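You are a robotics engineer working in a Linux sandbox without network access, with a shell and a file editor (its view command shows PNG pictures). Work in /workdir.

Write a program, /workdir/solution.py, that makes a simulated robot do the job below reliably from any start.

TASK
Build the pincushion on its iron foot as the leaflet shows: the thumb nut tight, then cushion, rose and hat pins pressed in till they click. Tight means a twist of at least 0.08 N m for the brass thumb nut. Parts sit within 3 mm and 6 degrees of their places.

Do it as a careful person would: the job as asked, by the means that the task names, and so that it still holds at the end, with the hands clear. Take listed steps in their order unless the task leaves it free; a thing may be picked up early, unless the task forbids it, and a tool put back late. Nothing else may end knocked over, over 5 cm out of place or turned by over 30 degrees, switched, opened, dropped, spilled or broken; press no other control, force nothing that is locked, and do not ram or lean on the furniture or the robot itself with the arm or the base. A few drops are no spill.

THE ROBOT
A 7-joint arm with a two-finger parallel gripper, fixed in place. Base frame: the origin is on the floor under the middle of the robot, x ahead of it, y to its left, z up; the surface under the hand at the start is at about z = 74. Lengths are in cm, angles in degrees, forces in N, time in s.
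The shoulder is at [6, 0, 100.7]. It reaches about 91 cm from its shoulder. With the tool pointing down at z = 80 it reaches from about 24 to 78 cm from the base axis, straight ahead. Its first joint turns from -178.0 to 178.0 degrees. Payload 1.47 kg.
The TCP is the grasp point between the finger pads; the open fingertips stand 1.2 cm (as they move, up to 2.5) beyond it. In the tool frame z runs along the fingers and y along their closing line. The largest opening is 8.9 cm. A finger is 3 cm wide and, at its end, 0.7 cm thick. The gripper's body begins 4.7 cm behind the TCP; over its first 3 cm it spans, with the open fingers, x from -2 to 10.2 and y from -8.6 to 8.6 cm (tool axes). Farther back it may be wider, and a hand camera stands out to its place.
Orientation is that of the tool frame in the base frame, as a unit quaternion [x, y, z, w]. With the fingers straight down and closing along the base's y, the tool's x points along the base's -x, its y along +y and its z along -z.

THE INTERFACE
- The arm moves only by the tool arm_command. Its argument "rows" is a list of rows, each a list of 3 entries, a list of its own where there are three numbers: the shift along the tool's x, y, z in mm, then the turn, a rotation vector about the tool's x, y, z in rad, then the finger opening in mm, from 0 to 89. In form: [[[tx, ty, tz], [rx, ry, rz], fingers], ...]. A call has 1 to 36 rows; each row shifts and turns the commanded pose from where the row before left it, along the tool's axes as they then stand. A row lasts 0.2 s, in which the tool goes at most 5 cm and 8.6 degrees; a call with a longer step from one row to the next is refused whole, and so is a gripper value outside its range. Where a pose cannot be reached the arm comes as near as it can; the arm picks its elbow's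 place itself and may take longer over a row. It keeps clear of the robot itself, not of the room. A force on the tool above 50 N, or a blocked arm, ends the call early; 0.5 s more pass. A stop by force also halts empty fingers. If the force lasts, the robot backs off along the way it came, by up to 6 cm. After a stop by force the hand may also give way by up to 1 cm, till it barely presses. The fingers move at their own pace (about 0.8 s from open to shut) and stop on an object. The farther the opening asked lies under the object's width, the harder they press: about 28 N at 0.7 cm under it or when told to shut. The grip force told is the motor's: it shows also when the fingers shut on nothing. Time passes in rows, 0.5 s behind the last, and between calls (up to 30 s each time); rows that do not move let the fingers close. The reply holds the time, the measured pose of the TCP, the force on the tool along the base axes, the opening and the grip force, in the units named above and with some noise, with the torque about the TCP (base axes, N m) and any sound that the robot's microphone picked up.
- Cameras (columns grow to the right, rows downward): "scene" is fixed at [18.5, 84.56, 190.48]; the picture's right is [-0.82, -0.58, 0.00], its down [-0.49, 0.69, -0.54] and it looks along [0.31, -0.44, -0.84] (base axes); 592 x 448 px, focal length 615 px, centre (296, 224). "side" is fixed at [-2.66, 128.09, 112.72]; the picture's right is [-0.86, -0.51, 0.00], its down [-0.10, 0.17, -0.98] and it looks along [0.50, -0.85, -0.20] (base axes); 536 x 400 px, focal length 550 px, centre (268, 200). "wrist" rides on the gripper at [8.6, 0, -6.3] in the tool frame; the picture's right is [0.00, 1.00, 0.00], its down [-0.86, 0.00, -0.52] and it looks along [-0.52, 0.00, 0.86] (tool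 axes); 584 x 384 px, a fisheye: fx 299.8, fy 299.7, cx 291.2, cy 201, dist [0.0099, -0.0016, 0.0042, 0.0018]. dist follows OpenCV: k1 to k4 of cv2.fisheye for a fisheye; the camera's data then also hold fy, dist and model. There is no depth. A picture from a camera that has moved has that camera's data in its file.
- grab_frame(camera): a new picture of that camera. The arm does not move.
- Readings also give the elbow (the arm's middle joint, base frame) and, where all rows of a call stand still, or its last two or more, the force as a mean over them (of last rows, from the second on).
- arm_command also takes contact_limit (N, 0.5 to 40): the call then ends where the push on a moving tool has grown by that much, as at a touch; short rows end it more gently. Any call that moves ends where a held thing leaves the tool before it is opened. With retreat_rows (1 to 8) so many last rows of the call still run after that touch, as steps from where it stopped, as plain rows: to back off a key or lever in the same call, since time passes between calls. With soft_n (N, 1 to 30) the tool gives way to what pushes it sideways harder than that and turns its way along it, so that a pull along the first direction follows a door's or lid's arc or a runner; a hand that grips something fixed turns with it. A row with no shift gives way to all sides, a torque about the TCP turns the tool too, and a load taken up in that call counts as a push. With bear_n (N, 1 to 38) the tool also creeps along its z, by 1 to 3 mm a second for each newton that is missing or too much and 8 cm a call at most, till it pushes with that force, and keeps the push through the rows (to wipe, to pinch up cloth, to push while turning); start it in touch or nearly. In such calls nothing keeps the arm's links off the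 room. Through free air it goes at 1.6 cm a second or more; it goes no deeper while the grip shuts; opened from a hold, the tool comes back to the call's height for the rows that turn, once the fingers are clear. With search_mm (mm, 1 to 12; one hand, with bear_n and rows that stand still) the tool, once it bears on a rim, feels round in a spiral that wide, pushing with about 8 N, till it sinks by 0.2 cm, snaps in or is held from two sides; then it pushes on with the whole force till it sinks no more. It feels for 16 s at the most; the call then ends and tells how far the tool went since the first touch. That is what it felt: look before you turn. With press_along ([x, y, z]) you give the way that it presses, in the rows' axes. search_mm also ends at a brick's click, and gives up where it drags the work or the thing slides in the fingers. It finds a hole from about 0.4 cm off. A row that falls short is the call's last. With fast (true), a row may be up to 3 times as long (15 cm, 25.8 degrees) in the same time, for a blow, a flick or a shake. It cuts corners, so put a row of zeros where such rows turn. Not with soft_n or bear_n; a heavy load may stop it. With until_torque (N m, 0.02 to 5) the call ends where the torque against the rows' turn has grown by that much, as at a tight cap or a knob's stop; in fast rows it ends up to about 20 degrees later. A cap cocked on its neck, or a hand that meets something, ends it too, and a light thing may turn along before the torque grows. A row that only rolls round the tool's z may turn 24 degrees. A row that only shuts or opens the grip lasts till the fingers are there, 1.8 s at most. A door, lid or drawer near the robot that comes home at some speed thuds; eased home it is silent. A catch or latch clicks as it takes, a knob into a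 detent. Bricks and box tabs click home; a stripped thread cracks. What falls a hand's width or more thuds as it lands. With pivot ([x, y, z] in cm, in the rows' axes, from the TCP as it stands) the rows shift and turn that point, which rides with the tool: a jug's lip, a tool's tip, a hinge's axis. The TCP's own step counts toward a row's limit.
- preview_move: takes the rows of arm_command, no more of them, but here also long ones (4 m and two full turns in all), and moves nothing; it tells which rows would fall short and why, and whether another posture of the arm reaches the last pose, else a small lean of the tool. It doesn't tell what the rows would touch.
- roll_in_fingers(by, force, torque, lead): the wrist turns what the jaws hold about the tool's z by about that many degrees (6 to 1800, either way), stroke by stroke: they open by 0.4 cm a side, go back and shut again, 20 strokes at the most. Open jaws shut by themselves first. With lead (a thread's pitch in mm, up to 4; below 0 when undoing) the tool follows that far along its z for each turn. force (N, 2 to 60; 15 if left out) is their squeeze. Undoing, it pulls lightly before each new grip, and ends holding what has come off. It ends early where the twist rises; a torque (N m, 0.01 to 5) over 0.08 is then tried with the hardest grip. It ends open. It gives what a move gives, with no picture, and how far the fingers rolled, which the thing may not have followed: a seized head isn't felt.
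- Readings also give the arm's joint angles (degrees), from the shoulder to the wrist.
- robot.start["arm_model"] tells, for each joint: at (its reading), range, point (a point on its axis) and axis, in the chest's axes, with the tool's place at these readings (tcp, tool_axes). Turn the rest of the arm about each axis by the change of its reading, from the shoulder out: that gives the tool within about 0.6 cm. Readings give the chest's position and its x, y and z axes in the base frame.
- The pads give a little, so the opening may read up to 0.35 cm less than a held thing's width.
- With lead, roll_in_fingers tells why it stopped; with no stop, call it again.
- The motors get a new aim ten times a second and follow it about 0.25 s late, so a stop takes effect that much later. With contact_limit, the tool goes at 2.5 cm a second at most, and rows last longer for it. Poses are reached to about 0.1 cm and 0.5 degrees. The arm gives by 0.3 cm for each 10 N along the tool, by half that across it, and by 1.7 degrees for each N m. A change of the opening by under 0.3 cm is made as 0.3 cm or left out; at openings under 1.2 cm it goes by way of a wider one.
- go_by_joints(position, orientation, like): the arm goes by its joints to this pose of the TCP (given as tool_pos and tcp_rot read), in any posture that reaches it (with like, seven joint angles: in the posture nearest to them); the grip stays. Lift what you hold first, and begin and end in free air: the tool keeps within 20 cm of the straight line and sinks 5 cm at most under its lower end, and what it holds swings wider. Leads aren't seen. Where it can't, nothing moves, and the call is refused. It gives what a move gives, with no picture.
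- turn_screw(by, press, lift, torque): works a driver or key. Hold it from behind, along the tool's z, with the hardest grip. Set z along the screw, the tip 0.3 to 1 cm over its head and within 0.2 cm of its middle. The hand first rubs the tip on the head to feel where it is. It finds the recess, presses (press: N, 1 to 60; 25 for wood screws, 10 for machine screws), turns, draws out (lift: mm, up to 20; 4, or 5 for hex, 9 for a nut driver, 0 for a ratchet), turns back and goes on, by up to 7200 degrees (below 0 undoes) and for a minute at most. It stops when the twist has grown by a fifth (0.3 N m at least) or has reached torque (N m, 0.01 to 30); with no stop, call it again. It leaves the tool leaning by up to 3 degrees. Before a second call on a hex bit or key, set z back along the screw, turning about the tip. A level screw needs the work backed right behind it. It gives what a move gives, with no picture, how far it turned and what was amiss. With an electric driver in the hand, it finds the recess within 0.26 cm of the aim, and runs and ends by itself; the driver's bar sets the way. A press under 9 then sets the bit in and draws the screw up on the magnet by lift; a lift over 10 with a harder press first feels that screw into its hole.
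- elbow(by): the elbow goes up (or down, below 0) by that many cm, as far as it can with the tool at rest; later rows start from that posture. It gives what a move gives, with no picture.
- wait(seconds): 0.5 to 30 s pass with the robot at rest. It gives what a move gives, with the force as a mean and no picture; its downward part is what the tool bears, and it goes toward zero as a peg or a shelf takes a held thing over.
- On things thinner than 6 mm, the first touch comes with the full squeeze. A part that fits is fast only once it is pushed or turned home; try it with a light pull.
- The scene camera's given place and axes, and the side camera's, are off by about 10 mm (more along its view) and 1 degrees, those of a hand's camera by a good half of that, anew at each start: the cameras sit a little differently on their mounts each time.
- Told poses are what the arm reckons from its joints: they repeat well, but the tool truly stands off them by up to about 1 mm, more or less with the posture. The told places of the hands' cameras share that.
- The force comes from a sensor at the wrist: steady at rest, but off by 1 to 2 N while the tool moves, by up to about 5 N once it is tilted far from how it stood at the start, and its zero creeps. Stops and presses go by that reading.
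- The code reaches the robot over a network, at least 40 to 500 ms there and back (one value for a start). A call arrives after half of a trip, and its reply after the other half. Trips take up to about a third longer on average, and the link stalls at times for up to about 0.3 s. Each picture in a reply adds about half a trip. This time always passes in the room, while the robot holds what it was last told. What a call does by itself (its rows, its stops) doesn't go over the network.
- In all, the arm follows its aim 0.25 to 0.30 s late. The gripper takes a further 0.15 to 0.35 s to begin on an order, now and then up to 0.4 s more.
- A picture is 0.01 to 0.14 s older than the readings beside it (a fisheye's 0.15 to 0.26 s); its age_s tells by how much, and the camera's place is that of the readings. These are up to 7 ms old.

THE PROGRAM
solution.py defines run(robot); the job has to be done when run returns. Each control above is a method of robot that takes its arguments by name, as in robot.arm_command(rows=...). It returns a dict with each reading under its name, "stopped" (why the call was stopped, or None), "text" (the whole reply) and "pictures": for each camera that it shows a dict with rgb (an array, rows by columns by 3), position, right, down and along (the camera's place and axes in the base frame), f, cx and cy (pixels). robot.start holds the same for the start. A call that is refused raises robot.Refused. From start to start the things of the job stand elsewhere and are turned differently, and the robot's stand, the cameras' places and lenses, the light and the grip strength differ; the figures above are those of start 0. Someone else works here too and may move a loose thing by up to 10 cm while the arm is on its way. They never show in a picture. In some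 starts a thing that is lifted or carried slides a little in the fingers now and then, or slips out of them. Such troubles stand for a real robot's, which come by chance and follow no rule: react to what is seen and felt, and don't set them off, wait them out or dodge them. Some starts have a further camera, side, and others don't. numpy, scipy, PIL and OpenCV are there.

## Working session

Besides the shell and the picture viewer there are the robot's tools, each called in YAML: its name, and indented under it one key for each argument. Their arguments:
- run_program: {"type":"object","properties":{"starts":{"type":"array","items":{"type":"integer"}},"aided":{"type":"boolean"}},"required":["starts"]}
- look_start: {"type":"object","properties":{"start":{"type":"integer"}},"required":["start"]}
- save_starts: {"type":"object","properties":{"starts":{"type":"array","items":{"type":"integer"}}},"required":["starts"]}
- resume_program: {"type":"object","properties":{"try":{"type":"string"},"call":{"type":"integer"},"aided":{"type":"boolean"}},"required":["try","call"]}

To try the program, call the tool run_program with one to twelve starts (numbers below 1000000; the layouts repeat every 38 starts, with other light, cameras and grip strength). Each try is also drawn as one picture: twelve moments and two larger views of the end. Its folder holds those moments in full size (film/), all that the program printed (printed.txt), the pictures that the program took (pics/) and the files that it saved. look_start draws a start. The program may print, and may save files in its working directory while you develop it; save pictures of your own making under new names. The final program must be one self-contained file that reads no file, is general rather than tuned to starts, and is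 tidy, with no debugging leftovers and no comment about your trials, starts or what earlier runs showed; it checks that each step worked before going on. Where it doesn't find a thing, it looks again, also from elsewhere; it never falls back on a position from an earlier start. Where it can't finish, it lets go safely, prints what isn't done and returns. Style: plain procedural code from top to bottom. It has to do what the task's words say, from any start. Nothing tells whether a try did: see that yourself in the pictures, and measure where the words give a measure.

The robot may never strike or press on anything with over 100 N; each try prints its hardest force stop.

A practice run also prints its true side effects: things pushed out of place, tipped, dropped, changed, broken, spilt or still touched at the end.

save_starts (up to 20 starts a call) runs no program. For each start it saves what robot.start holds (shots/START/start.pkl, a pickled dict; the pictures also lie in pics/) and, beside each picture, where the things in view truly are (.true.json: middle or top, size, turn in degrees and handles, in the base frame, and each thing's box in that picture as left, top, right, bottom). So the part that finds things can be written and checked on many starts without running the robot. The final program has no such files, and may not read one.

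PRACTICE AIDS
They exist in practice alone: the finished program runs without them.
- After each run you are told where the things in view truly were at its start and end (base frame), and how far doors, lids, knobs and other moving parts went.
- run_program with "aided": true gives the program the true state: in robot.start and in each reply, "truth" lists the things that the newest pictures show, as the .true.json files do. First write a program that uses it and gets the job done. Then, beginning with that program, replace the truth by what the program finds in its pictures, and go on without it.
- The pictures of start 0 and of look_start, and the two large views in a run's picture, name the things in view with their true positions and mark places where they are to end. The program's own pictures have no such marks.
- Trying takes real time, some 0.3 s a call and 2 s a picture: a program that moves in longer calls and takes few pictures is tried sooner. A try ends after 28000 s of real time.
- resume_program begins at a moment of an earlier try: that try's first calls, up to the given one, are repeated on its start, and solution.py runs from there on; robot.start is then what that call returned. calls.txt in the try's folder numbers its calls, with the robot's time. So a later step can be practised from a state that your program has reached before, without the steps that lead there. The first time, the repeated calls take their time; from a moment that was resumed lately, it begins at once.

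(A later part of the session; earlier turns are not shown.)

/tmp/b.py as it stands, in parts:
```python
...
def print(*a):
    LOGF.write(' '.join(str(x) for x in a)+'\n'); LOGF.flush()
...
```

```bash
cd /workdir && wc -l solution.py && grep -n "^def " solution.py
```

```text
1626 solution.py
29:def unit(v):
33:def turn(axis, degrees):
38:def angle(a, b):
42:def swing(a, b):
47:def across(a):
52:def grid(*values):
58:def note(reply):
68:def forward(q):
82:def inverse(p, R, margin=8):
107:def strain(q):
113:def rows_through(poses, step):
126:def rest_rows(n):
130:def send(robot, rows, **options):
138:def move(robot, p, R=None, step=3.0, rest=0, **options):
143:def set_fingers(robot, opening):
212:def kind_of(name):
216:def width_of(name):
220:def profile_of(name):
226:def size_of(name):
233:def view_of(picture):
240:def lens_of(view, shift=None):
249:def project(view, X, shift=None):
262:def sample(image, pixels):
271:def open_pixels(view):
289:def look(robot):
299:def find_board(views):
320:def fit_outline(views, outline, start, spread, reaches):
350:def board_outline(view, x):
360:def leaflet_outline(view, x):
371:def set_board(middle, yaw):
377:def measure_board(views):
388:def measure_leaflet(views):
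406:def fingertip(width):
411:def hand_balls(width):
427:def to_box(X, middle, half):
432:def to_cylinder(X, middle, axis, radius, half):
439:def to_ground(X):
445:def to_leaflet(X):
453:def to_things(X, but=()):
468:def clearance(p, R, balls, but=()):
474:def route(p, R, tight=False):
503:def waiting_pose():
508:def settle_arm(robot, p, R):
515:def regroup(robot):
523:def travel(robot, p, R):
544:def viewpoints(target, distances, elevations, count):
577:def likeness(tone, material, change=0):
583:def backdrop(view):
610:def study(view):
638:def evidence(maps, material):
644:def drawings(kind, distance):
693:def cut_out(view, kind, middle, reach):
722:def agreement(cut, grade, poses):
744:def climb(score, guesses, spread, rounds, tries):
760:def sphere(count):
767:def gap_under(name, poses):
777:def fit(name, views, pose, spread, anyhow=False, prior=None, tint=1.0):
807:def steps_of(name, shift, lean):
819:def ground_at(X):
825:def ground_places(name, across_board, along_board):
831:def perches(name):
837:def in_sight(view, places):
847:def likely_places(name, views, places, count):
869:def best_views(views, middle, count):
875:def resting(name):
883:def stubs():
888:def has_room(name, places, share=0.7):
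895:def measure(name, views, middle):
912:def is_there(name, support):
916:def search(name, views, effort=0):
934:def take_stock(views):
946:def find_eyelets(views, middle, axis):
965:def look_round(robot, target, distances, elevations, count):
970:def survey(robot):
977:def survey_further(robot):
987:def begin(robot):
1001:def learn_work_place(robot, views):
1021:def look_closely(robot, name):
1035:def find(robot, name):
1062:def seat_of(name, level=2):
1068:def grips_of(name):
1080:def awkward(tilt):
1085:def hand_gaps(p, R, widths, but=()):
1091:def poses_for(middle, grip, lean=0.0, step=15.0):
1098:def mountable(name, pitch, middles):
1113:def grasps(name, middle, axis, pitch, middles, worth):
1142:def best_pose(p, R, width, but=(), rise=4.0):
1154:def free_spots(name):
1168:def height_of(name, lean):
1173:def put_down_pose(name, grip, lean):
1186:def plan_grasp(name):
1216:def mounting_pose(name, grip):
1222:def span_of(name):
1227:def pinch_pose(name):
1247:def hold(name, grip):
1256:def holds(name):
1260:def close_on(robot, name):
1267:def let_go(robot):
1278:def pick_up(robot, name, grip, p, R, opening):
1302:def see_grip(robot, name):
1327:def line_up(robot, name, lean=None):
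1345:def put_down(robot, name, lean):
1359:def fish_out(robot, name):
1380:def spiral(pitch, reach):
1389:def poke(robot, rim, R, depth):
1397:def feed_in(robot, name, rim, R):
1431:def slide_down(robot, name, height, R):
1443:def press(robot, name):
1452:def mount(robot, name):
1477:def see_on_stack(robot, name):
1492:def reach_down(robot, name, tips, width):
1505:def take_from_above(robot, name, middle):
1514:def press_from_above(robot, name, middle):
1522:def screw_down(robot, way):
1540:def see_skew(name, middle, views):
1553:def secure(robot, name):
1586:def do_step(robot, name):
1604:def withdraw(robot):
1613:def run(robot):
```

```bash
cd /workdir && sed -n 1245,1626p solution.py
```

```text
# ---------------------------------------------------------------- handling the parts

def hold(name, grip):
    """Note the part in the hand: its middle and axis in the tool frame."""
    radius, half = size_of(name)
    rim = radius * turn(grip[1], np.arange(0, 360, 30.0)) @ across(grip[1])
    points = np.vstack([grip[0] + end * grip[1] + np.vstack([rim, 0 * EZ]) for end in (-half, 0, half)])
    S.update(held=name, grip=grip, load=np.c_[points, np.zeros(len(points))])
    S['poses'].pop(name, None)


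def holds(name):
    return abs(S['width'] - width_of(name)) < 0.45


def close_on(robot, name):
    """Shut the fingers; True if they stop at the part's width."""
    set_fingers(robot, width_of(name) - (0.9 if name == 'rose' else 1.35))
    send(robot, rest_rows(2))
    return holds(name)


def let_go(robot):
    """Open the fingers a little and draw the hand back."""
    R = S['R']
    if S['held'] and holds(S['held']):
        S['poses'][S['held']] = S['p'] + R @ S['grip'][0], R @ S['grip'][1]
    S.update(held=None, load=np.zeros((0, 4)))
    set_fingers(robot, max(S['opening'], S['width'] + 0.9))
    move(robot, S['p'] - 1.0 * R[:, 2] + 0.3 * EZ, R, step=0.5)
    move(robot, S['p'] + 5 * unit(EZ - R[:, 2]), R, step=1.5)


def pick_up(robot, name, grip, p, R, opening):
    """Take a loose part by the planned grasp and lift it; True if it is in the hand."""
    set_fingers(robot, opening)
    if not travel(robot, p - 4 * R[:, 2], R):
        return False
    known = np.concatenate(S['poses'][name])
    pose, support = fit(name, [look(robot)], known, np.diag([0.15, 0.15, 0, 0, 0, 0]))
    shift = (pose - known)[:3]
    if not is_there(name, 1.2 * support) or np.linalg.norm(shift) > 0.6:
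        return False
    p = p + 0.5 * shift
    if move(robot, p - 0.8 * R[:, 2], R, step=0.5, contact_limit=3):
        move(robot, p, R, step=0.2, rest=2, contact_limit=3)
    if np.linalg.norm(S['p'] - p) < 0.25 and close_on(robot, name):
        hold(name, grip)
        if move(robot, p + 1.5 * EZ, R, step=0.4):
            move(robot, p + 4 * EZ, R, step=1.2)
        if holds(name):
            return True
    S['opening'] = opening
    let_go(robot)
    return False


def see_grip(robot, name):
    """Measure how the part sits in the fingers; gives by how much it has shifted or tipped there, in cm at its rim."""
    view = look(robot)
    p, R = view['p'], view['R']
    known = np.r_[p + R @ S['grip'][0], R @ S['grip'][1]]

    def prior(poses):
        slide = np.clip(known[2] - poses[:, 2], 0, 2)
        shift = np.linalg.norm(poses[:, :3] + slide[:, None] * EZ - known[:3], axis=1)
        return -0.05 * slide - 0.12 * (shift + angle(poses[:, 3:], known[3:]) / 30)

    tint = 0.6 if name == 'rose' else 0.2
    spread = np.pad(R.T * [[0.25], [0.05], [0.25]], (0, 3))
    spread[3, 3:] = 0.12 * np.cross(R[:, 1], known[3:])
    fits = [fit(name, [view], known - [0, 0, slide, 0, 0, 0], spread, False, prior, tint) for slide in (0, 0.7, 1.4)]
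    pose, support = max(fits, key=lambda found: found[1] + prior(found[0][None])[0])
    if angle(pose[3:], known[3:]) < (15 if name == 'rose' else 3):
        spread[3] = 0
        pose, support = fit(name, [view], np.r_[pose[:3], known[3:]], 0.4 * spread, False, prior, tint)
    if not is_there(name, 2.2 * support):
        return 0.0
    hold(name, ((pose[:3] - p) @ R * [1, 0, 1], unit(pose[3:] @ R * [1, 0, 1])))
    return np.linalg.norm(pose[:3] - known[:3]) + angle(pose[3:], known[3:]) / 30


def line_up(robot, name, lean=None):
    """Bring the held part over its place, or with a lean over a free spot, and check the grip there.

    Gives the tool pose at which to let it go; None if there is none or the part is lost.
    """
    rim, release, _ = SEATS[kind_of(name)]
    for looks in range(5):
        pose = mounting_pose(name, S['grip']) if lean is None else put_down_pose(name, S['grip'], lean)
        if not pose or not holds(name):
            break
        over = pose[0] + (rim - release + 1.8 if lean is None else 3) * EZ
        if looks and np.linalg.norm(S['p'] - over) < 1 and angle(S['R'].T, pose[1].T).max() < 5:
            return pose
        if travel(robot, over, pose[1]):
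            see_grip(robot, name)
    return None


def put_down(robot, name, lean):
    """Set the held part down on a free spot, at this lean if that can be done."""
    for lean in (lean,) + LEANS:
        pose = holds(name) and line_up(robot, name, lean)
        if pose:
            if move(robot, pose[0] + 0.7 * EZ, pose[1], step=0.4, contact_limit=3):
                move(robot, pose[0] - 0.5 * EZ, pose[1], step=0.08, contact_limit=1.5)
            break
    else:
        if holds(name):
            move(robot, S['p'] * [1, 1, 0] + TABLE * EZ, step=0.3, contact_limit=3)
    let_go(robot)


def fish_out(robot, name):
    """Pinch a part that has no room for a proper grasp, and set it down in the open."""
    (middle, axis), span, pose = S['poses'][name], span_of(name), pinch_pose(name)
    set_fingers(robot, span + 0.8)
    if not pose or not travel(robot, pose[0] - 4 * pose[1][:, 2], pose[1]):
        return
    p, R = pose
    move(robot, p, R, step=0.2, rest=2, contact_limit=2)
    while S['opening'] > 0 and S['width'] < S['opening'] + 0.3:
        set_fingers(robot, S['opening'] - 0.35)
        send(robot, rest_rows(2))
    hold(name, ((middle - p) @ R, axis @ R))
    if move(robot, p - 4 * R[:, 2], R, step=0.2, rest=2, contact_limit=10) and S['width'] > 0.2:
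        over = best_pose(*poses_for(free_spots(name)[0] + (span / 2 + 2) * EZ, (S['grip'][0], EZ @ R)), span)
        if over and travel(robot, *over):
            move(robot, over[0] - (span / 2 + 2) * EZ, over[1], step=0.15, contact_limit=2)
    let_go(robot)


# ---------------------------------------------------------------- putting a part on the stack

def spiral(pitch, reach):
    """Level offsets that cover a disc evenly, the nearest first."""
    i, j = grid(np.arange(-8, 9), np.arange(-8, 9))
    offsets = pitch * np.stack([i + j / 2, j * 0.75 ** 0.5, 0 * i], 1)
    size = np.linalg.norm(offsets, axis=1)
    order = np.argsort(size + 1e-3 * np.arctan2(offsets[:, 1], offsets[:, 0]))
    return offsets[order[size[order] <= reach]]


def poke(robot, rim, R, depth):
    """Go down gently from over this tool position; gives how far under it the tool gets."""
    over = max(S['p'][2] + 0.2, rim[2] + 0.4) * EZ
    send(robot, rows_through([(p * [1, 1, 0] + over, R) for p in (S['p'], rim)], 0.4) + rest_rows(1))
    move(robot, rim - depth * EZ, R, step=0.1, contact_limit=2)
    return rim[2] - S['p'][2]


def feed_in(robot, name, rim, R):
    """Feel with light touches for the spot where the held part sinks past its rim; True once it has.

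    rim is the tool's position at which the part should touch the rim; a first touch beside the hole tells its true height.
    A spot that has been tried is ruled out, and one where a bore's edge sinks a little over the rod's tip draws the search.
    The rose's short stem may go in only a little before the fingers touch, so for it a second such dip will do.
    """
    def near(spot, size):
        return np.exp(-(((spots - spot)[:, :2] / size) ** 2).sum(1))

    depth = 0.8 if name in STEPS[:4] + ('cushion',) else 0.48
    beside = np.cross(S['eyelets'], EZ) if kind_of(name) == 'hat pin' else R[:, 1]
    lower = poke(robot, rim + S['aim'] + 0.52 * beside, R, 0.9)
    offsets = np.stack(grid(np.arange(-28, 29) / 40, np.arange(-28, 29) / 40, [0]), -1)
    spots, worth = rim + S['aim'] + offsets - lower * EZ, -15 * (offsets ** 2).sum(1)
    sunk, dips = 0.0, 0
    for _ in range(30):
        if S['clicks'] or lower > 0.75 or not holds(name):
            break
        spot = spots[worth.argmax()]
        if 0.3 < poke(robot, spot, R, depth) < depth - 0.17:
            move(robot, S['p'] * [1, 1, 0] + (spot[2] - depth) * EZ, R, step=0.1, contact_limit=3, soft_n=1.5)
        before, sunk = sunk, spot[2] - S['p'][2]
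        dips += name == 'rose' and sunk > before + 0.15
        if (sunk > depth - 0.17 or dips > 1) and holds(name):
            if name != 'rose':
                S['aim'] = 0.3 * S['aim'] + 0.7 * (S['p'] - rim) * [1, 1, 0]
            return True
        worth -= 1.5 * near(S['p'], 0.08) + 0.3 * near(spot, 0.08)
        if name in STEPS[:5]:
            worth += 14 * (np.clip(sunk, 0, 0.25) - 0.07) * near(S['p'], 0.22)
    return S['clicks'] > 0


def slide_down(robot, name, height, R):
    """Guide the held part down till the tool is at this height, working it free where it catches."""
    line = S['p'] * [1, 1, 0]
    for offset in spiral(0.07, 0.2):
        goals = [(line + offset + max(min(S['p'][2], z), height - 0.3) * EZ, R) for z in (np.inf, height + 0.6)]
        if send(robot, rows_through(goals, 0.3), contact_limit=4, soft_n=1.5):
            move(robot, S['p'] * [1, 1, 0] + (height - 0.3) * EZ, S['R'], step=0.1, contact_limit=3)
        if not holds(name) or S['p'][2] < height + 0.25:
            return
        move(robot, S['p'] + 0.25 * EZ, R, step=0.25)


def press(robot, name):
    """Push straight down, harder step by step, till the part clicks; then ease off."""
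    down = (-EZ @ S['R']).tolist()
    for force in (16, 22, 26, 30, 35) if name == 'cushion' else (6, 9, 12, 16, 20, 25):
        if not S['clicks']:
            send(robot, rest_rows(8), bear_n=force, press_along=down, soft_n=1.2)
    send(robot, rest_rows(8), bear_n=1, press_along=down, soft_n=1.2)


def mount(robot, name):
    """Bring the held part to its place and let it go there, or else set it down again; False if it was set down."""
    rim, release, _ = SEATS[kind_of(name)]
    for _ in range(3):
        pose = line_up(robot, name)
        if not pose:
            break
        p, R = pose
        S['clicks'] = 0
        if feed_in(robot, name, p + (rim - release) * EZ, R) and (S['clicks'] or see_grip(robot, name) < 0.7):
            if kind_of(name) == 'hat pin':
                press(robot, name)
            elif name not in ('thumb nut', 'rose'):
                slide_down(robot, name, p[2], R)
            if S['clicks'] or kind_of(name) != 'hat pin':
                let_go(robot)
                return True
        move(robot, S['p'] * [1, 1, 0] + (p[2] + rim - release + 1.8) * EZ, R, step=0.4)
    lost = not holds(name)
    put_down(robot, name, 0)
    return lost


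# ---------------------------------------------------------------- making a part fast

def see_on_stack(robot, name):
    """Look for the part in or over its place; gives its middle (None if it isn't there) and the pictures."""
    seat, highest = seat_of(name), seat_of(name, 0)
    set_fingers(robot, WIDE)
    S['poses'][name] = seat, EZ
    views = look_round(robot, seat, [14, 17, 20], [35, 50, 65], 3)
    for height in np.arange(0, highest[2] - seat[2], 0.7):
        pose, support = fit(name, views, np.r_[seat + height * EZ, EZ], np.diag([0.2, 0.2, 0.25, 0, 0, 0]))
        if is_there(name, 1.2 * support) and np.linalg.norm((pose[:3] - seat)[:2]) < 0.6 and pose[2] > seat[2] - 0.35:
            S['poses'][name] = pose[:3], EZ
            return pose[:3], views
    del S['poses'][name]
    return None, views


def reach_down(robot, name, tips, width):
    """Go straight down over the stack till the fingertips are at this point or touch; gives the pose aimed at."""
    p, R = poses_for(tips, (fingertip(width) * EZ, -EZ))
    handy = np.abs(inverse(p, R)[0][:, 6]) < 70
    pose = best_pose(p[handy], R[handy], width, [name])
    set_fingers(robot, width and width + 1.1)
    if not pose or not travel(robot, pose[0] + 3.5 * EZ, pose[1]):
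        return None
    if move(robot, pose[0] + 0.9 * EZ, pose[1], step=0.3, contact_limit=3):
        move(robot, *pose, step=0.1, rest=2, contact_limit=2)
    return pose


def take_from_above(robot, name, middle):
    """Take hold of a part on the stack with the tool on its axis; True if it is in the hand."""
    bite = {'cushion': 1.35, 'pearl collar': 0.9, 'tart tin': 0.7}.get(name, 1.0)
    pose = reach_down(robot, name, middle + (size_of(name)[1] - bite) * EZ, width_of(name))
    if pose and abs(S['p'][2] - pose[0][2]) < 0.25 and close_on(robot, name):
        hold(name, ((middle - S['p']) @ S['R'] * EZ, -EZ))
    return S['held'] == name


def press_from_above(robot, name, middle):
    """Press a part home with the shut fingertips."""
    pose = reach_down(robot, name, middle + (size_of(name)[1] - 0.4) * EZ, 0)
    if pose and S['p'][2] < pose[0][2] + 0.9:
        press(robot, name)
    move(robot, S['p'] + 3 * EZ, step=1)


def screw_down(robot, way):
    """Start the held nut on its thread, run it down about this far and tighten it; True if the twist rose as asked."""
    lowest = S['p'][2] - way - 0.15
    if way > 0.27:
        send(robot, [[[0, 0, 0], [0, 0, 0.15], 10 * S['opening']]] * 10, bear_n=4)
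    for _ in range(6):
        if not close_on(robot, 'thumb nut'):
            break
        by = float(np.clip(360 * (S['p'][2] - lowest) / PITCH, 360, 1800))
        reply = note(robot.roll_in_fingers(by=by, force=20, torque=TWIST, lead=10 * PITCH))
        S['opening'] = S['width']
        if 'torque asked' in str(reply['stopped']):
            return True
        if S['p'][2] < lowest + 0.03:
            break
    return False


def see_skew(name, middle, views):
    """By how much the cushion is turned, going by its holes or the pins in them; None if the views don't tell."""
    other, guess = 'cushion', middle if name == 'cushion' else seat_of('cushion')
    if name == 'hat pin 2':
        other, guess = 'hat pin 1', middle + 2 * (S['rod'] - middle) * [1, 1, 0]
    pose, support = fit(other, views, np.r_[guess, EZ], np.diag([0.15, 0.15, 0.15, 0, 0, 0]))
    line = unit((pose[:3] - middle) * [1, 1, 0]) if kind_of(name) == 'hat pin' else find_eyelets(views, pose[:3], EZ)
    if line is None or not is_there(other, 1.5 * support):
        return None
    S['eyelets'] = line * np.sign(line @ S['board axes'][:, 1])
    return np.degrees(np.arcsin(S['eyelets'] @ S['board axes'][:, 0]))


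def secure(robot, name):
    """Look at a part on the stack and do what it still needs, till it is seen to sit right; True once it does."""
    seat, tight, clicking = seat_of(name), False, name in STEPS[5:]
    for _ in range(8):
        middle, views = see_on_stack(robot, name)
        if middle is None:
            return False
        if name in STEPS[:6]:
            S['rod'] = S['rod'] + (middle - S['rod']) * [1, 1, 0] * (1 if name == 'cushion' else 0.4)
        high, skew = middle[2] - seat[2], see_skew(name, middle, views) if clicking else 0.0
        if skew is None:
            continue
        if clicking and not S['clicks'] and (abs(skew) < SKEW or name != 'cushion'):
            press_from_above(robot, name, middle)
        elif high > 0.27 and name in STEPS[6:]:
            S['clicks'] = 0
        elif high < 0.27 and abs(skew) < SKEW and (tight or name != 'thumb nut'):
            return True
        else:
            part = 'cushion' if clicking else name
            if take_from_above(robot, part, seat_of(part) + high * (part == name) * EZ):
                if part == 'thumb nut':
                    tight = screw_down(robot, high)
                elif high > 0.27:
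                    slide_down(robot, part, S['p'][2] - high, S['R'])
                else:
                    move(robot, S['p'], turn(EZ, skew) @ S['R'], rest=3)
            let_go(robot)
    return False


# ---------------------------------------------------------------- the job

def do_step(robot, name):
    """Find a part, take it, mount it and make it fast, again where something goes amiss; True once it sits right."""
    for _ in range(20):
        if not find(robot, name):
            return secure(robot, name)
        S['clicks'] = 0
        plan = plan_grasp(name)
        if not plan:
            fish_out(robot, name)
        elif not pick_up(robot, name, *plan[:4]):
            continue
        elif plan[4] is not None:
            put_down(robot, name, plan[4])
        elif mount(robot, name) and secure(robot, name):
            return True
    return False


def withdraw(robot):
    """Set down what is still in the hand and take the hand well clear of the work."""
    if S['held']:
        put_down(robot, S['held'], 0)
    set_fingers(robot, WIDE)
    if not travel(robot, *waiting_pose()):
        move(robot, S['p'] + 8 * EZ, step=1.5)


def run(robot):
    views = begin(robot)
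    try:
        if learn_work_place(robot, views):
            for name in STEPS:
                if not do_step(robot, name):
                    break
                S['done'].append(name)
    except (robot.Refused, ValueError, IndexError, KeyError) as error:
        print('Stopped early:', error)
    with suppress(robot.Refused):
        withdraw(robot)
    left = [name for name in STEPS if name not in S['done']]
    print('Not done: ' + ', '.join(left) if left else 'The pincushion is built.')
```

```bash
cd /workdir && for s in 112 113 117 119; do echo "== $s"; awk '{c=$4; m=(c=="arm_command")?"a":(c=="grab_frame")?"G":(c=="go_by_joints")?"J":(c=="roll_in_fingers")?"R":(c=="wait")?"w":"?"; if ((NR-1)%100==0) printf("\n%4d %7.1f ", NR, $2); printf("%s", m)} END{print ""}' runs/027_start$s/calls.txt; ls runs/027_start$s/pics | wc -l; done; ls runs/027_start117/pics | head -10; ls runs/027_start117/film
```

```text
== 112

   1     5.7 JaaGaGaGaGaGaGaGaGaGaaGaGaGaGaaGaaaaaaaGaaaaaaaaaaGaaaaaaaGaGaGaaGaGaGaGaaGaaaaaaaGaaaaaaaaaaGaaaaaa
 101   254.6 aGaGaGaaGaGaGaGaaGaaaaaaaGaaaaaaaaaaGaaaaaaaGaGaGaaGaGaGaGaaGaaaaaaaGaaaaGaaaaaaaGaGaGaaGaGaGaGaaGaa
 201   465.5 aaaaa?GaaaaGaaaaaGaGaGaaaaaaaaaRaaRaaRaaaaaGaGaGaaGaGaGaGaaGaaaaaaaGaaaaGaaaaaaaaaaaaaaaaaaaaaaaaGaG
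 301   805.0 aGaaaaaaaaaaaaGaGaGaaaaaaaaaaGaGaGaaGaGaGaGaaGaaaaaaaGaaaaGaaaaaGaGaGaaaaaaaaaGaGaGaaGaGaGaGaaGaaaaa
 401  1008.8 aaaaaaaGaGaGaaGaGaGaGaGaGaGaGaGaaGaGaGaGaaGaaaaaaaGaaaaGaaaaaaaaGaGaGaaGaGaGaGaaGaaaaaaaaGaaaaGaaaaa
 501  1238.6 aaaGaGaGaa
262
== 113

   1     5.5 JaaGaGaGaGaGaGaGaGaGaaGaGaGa?GaaGaaaaaaaGaaaaGaaaaaaaGaGaGaaGaGaGa?GaaGaaaaaaaGaaaaGaaaaaaaGaGaGaaGa
 101   269.2 GaGaGaaGaaaaaaaGaaaaGaaaaaaaGaGaGaa?GaGaGaGaaGaaaaaaaGaaaaaGaaaaaaaGaGaGaaGaGaGa?GaaGaaaaaaaGaaaaaaa
 201   494.7 aaaGaaaaaGaGaGaaaaaaaaaRaaRaaRaaaaaGaGaGaaGaGaGaGaaGaaaaaaaGaaaaGaaaaaaaGaGaGaaaaaaaaaaaaGaGaGaaaaaa
 301   866.4 aaaaGaGaGaaGaGaGaGaaGaaaaaaaGaaaaGaaaaaGaGaGaaaaaaaaaGaGaGaaGaGaGaGaaGaaaaaaaGaaaaGaaaaaaaaGaGaGaaGa
 401  1089.7 GaGaGaaGaaaaaaaGaaaaaaaaaaaaGaaaaaaaaGaGaGaa
228
== 117

   1     5.6 JaaGaGaGaGaGaGaGaGaGaaGaGaGaGaaGaaaaaaaGaaaaGaaaaaaaGaGaGaaGaGaGaGaaGaaaaaaaGaaaaGaaaaaaaGaGaGaaGaGa
 101   234.4 GaGaaGaaaaaaaGaaaaaaaaaaGaaaaaaaGaGaGaaGaGaGaGaaGaaaaaaaGaaaaaaaaaaGaaaaaaaGaGaGaaGaGaGaGaaGaaaaaaaG
 201   430.8 aaaaGaaaaaGaGaGaaaaaaaaaRaaRaaRaaaaaGaGaGaaGaGaGaGaaGaaaaaaaaaaaaGaGaGaaGaGaGaGaGaGaGaGaGaaGaGaGaGaa
 301   790.4 GaaaaaaaGaGaaaaGaaaaaaaaaaaaaaaaaaaaaaaaaaaaaaaaaaaaaaaaaaaaaaaaaaaaaaaaaaaaaaaaaaaaaaaaaaaaaaaaaaaa
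 401   905.5 aaaaaaaaaaaaGaGaGaaaaaaaaaaaaGaGaGaaaaaaaaaaGaGaGaaGaGaGaGaaGaaaaaaaGaaaaaaaaaaaaaaaaaaaaaaaaaaGaaaa
 501  1093.9 aGaGaGaaaaaaaaaGaGaGaaGaGaGaGaaGaaaaaaaGaaaaGaaaaaaaaGaGaGaaGaGaGaGaaGaaaaaaaGaaaaaaaaaaaaaaaaGaaaaa
 601  1284.8 aaaGaGaGaa
264
== 119

   1     6.0 JaaGaGaGaGaGaGaGaGaGaaGaGaGaGaaGaaaaaaaaaaaaGaGaGaaGaGaGaGaGaGaGaGaGaaGa?GaGaGaaGaaaaaaaGaaaaaaaaaaa
 101   287.1 aGaaaaaaaGaGaGaaGa?GaGaGaaGaaaaaaaGaaaaaaaaGaaaaaaaGaGaGaaGaGaGaGaaGaaaaaaaGaaaaaaaaaaaaGaaaaaaaGaGa
 201   490.6 GaaGaGaGaGaaGaaaaaaaGaaaaGaaaaaaaGaGaGaa?GaGaGaGaaGaaaaaaaGaaaaGaaaaaGaGaGaaaaaaaaaRaaRaaRaaaaaGaGaG
 301   838.6 aaGaGaGa?GaaGaaaaaaaGaaaaGaaaaaaaGaGaGaaaaaaaaaaaaGaGaGaaaaaaaaaaGaGaGaaGaGaGaGaaGaaaaaaGaGaGaGaaGaa
 401  1053.2 aaaaaGaaaaaaaaaaGaaaaaGaGaGaaaaaaaaaGaGaGaaGaGaGaGaaGaaaaaaaGaaaaaaaaaaaaGaaaaaaaaGaGaGaaGaGaGaGaaGa
 501  1258.0 aaaaaaaaaaaGaGaGaaGaGaGaGaGa?GaGaGaGaaGaGaGaGaaaGaaaaaaaa?GaaaaGaaaaaaaaGaGaGaa
306
000_scene.json
000_scene.png
000_side.json
000_side.png
000_wrist.json
000_wrist.png
005_wrist.json
005_wrist.png
008_wrist.json
008_wrist.png
00_0s.png
01_43s.png
02_96s.png
03_143s.png
04_187s.png
05_271s.png
06_345s.png
07_537s.png
08_711s.png
09_973s.png
10_1141s.png
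11_1301s.png
```

View /workdir/runs/027_start117/film.png

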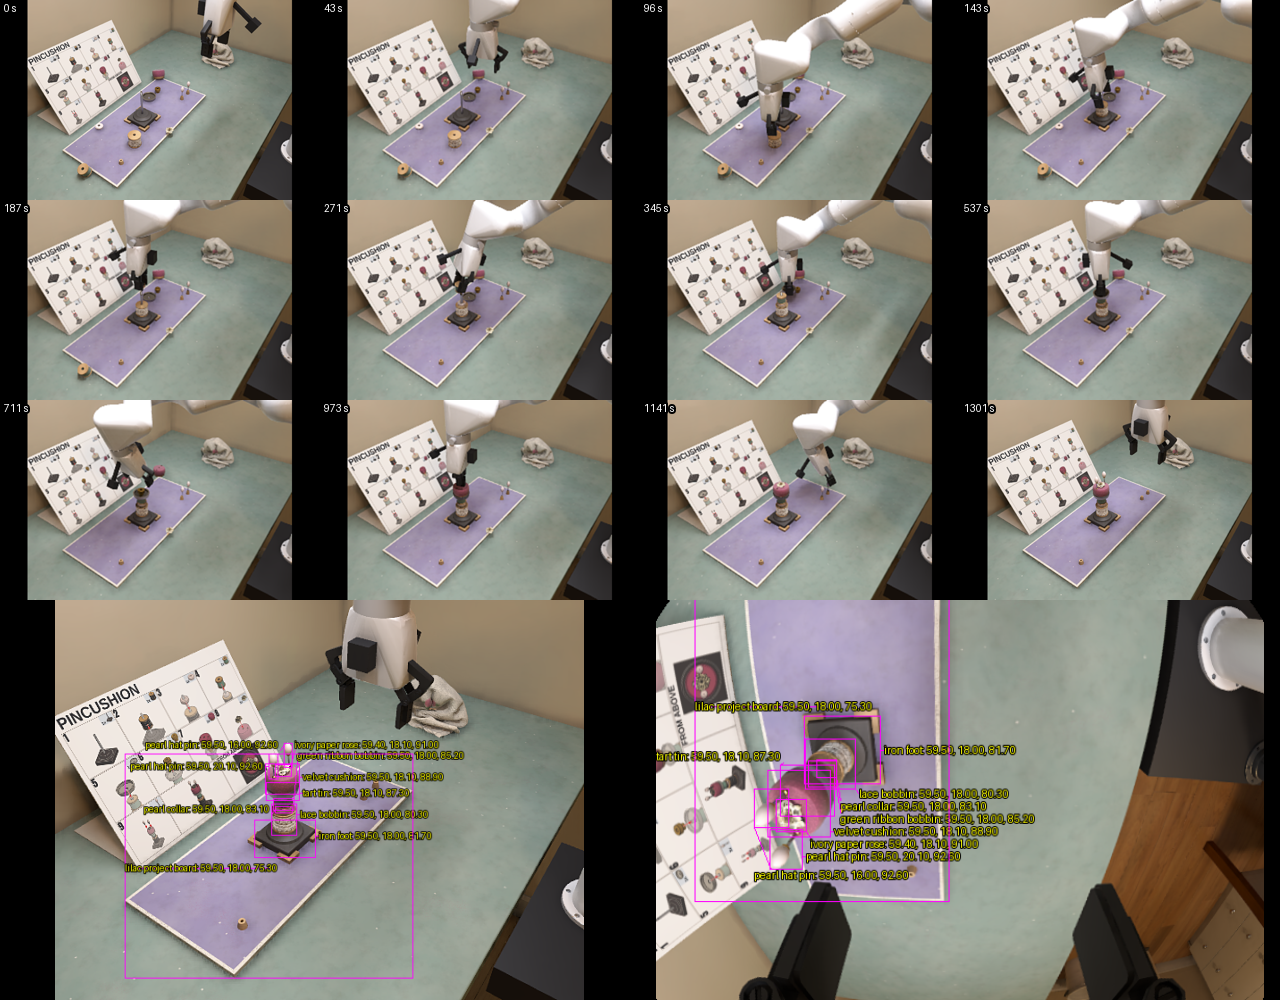

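```bash
cd /workdir && cat > /tmp/mont.py <<'EOF'
import sys, glob, os
from PIL import Image, ImageDraw
def mont(start, lo, hi, out, cols=4):
    d=f'runs/027_start{start}'
    calls=[l.split() for l in open(d+'/calls.txt')]
    grabs=[(int(c[0]),float(c[1])) for c in calls if c[3]=='grab_frame']
    pics=[p for p in sorted(glob.glob(d+'/pics/*_wrist.png'), key=lambda p:int(os.path.basename(p).split('_')[0])) if not os.path.basename(p).startswith('000')]
    print(start,len(grabs),len(pics))
    sel=[(g,p) for g,p in zip(grabs,pics) if lo<=g[0]<=hi]
    w,h=400,263
    rows=(len(sel)+cols-1)//cols
    im=Image.new('RGB',(cols*w,rows*h))
    for i,(g,p) in enumerate(sel):
        t=Image.open(p).convert('RGB').resize((w,h))
        ImageDraw.Draw(t).text((4,4),f'call {g[0]} t={g[1]}',fill=(255,255,0))
        im.paste(t,((i%cols)*w,(i//cols)*h))
    im.save(out)
mont(112,385,440,'/tmp/m112.png')
mont(117,245,310,'/tmp/m117.png')
mont(119,24,82,'/tmp/m119a.png')
mont(119,372,402,'/tmp/m119b.png')
mont(119,486,552,'/tmp/m119c.png')
EOF
python3 /tmp/mont.py
```

```text
112 128 128
117 129 129
119 150 150
119 150 150
119 150 150
```

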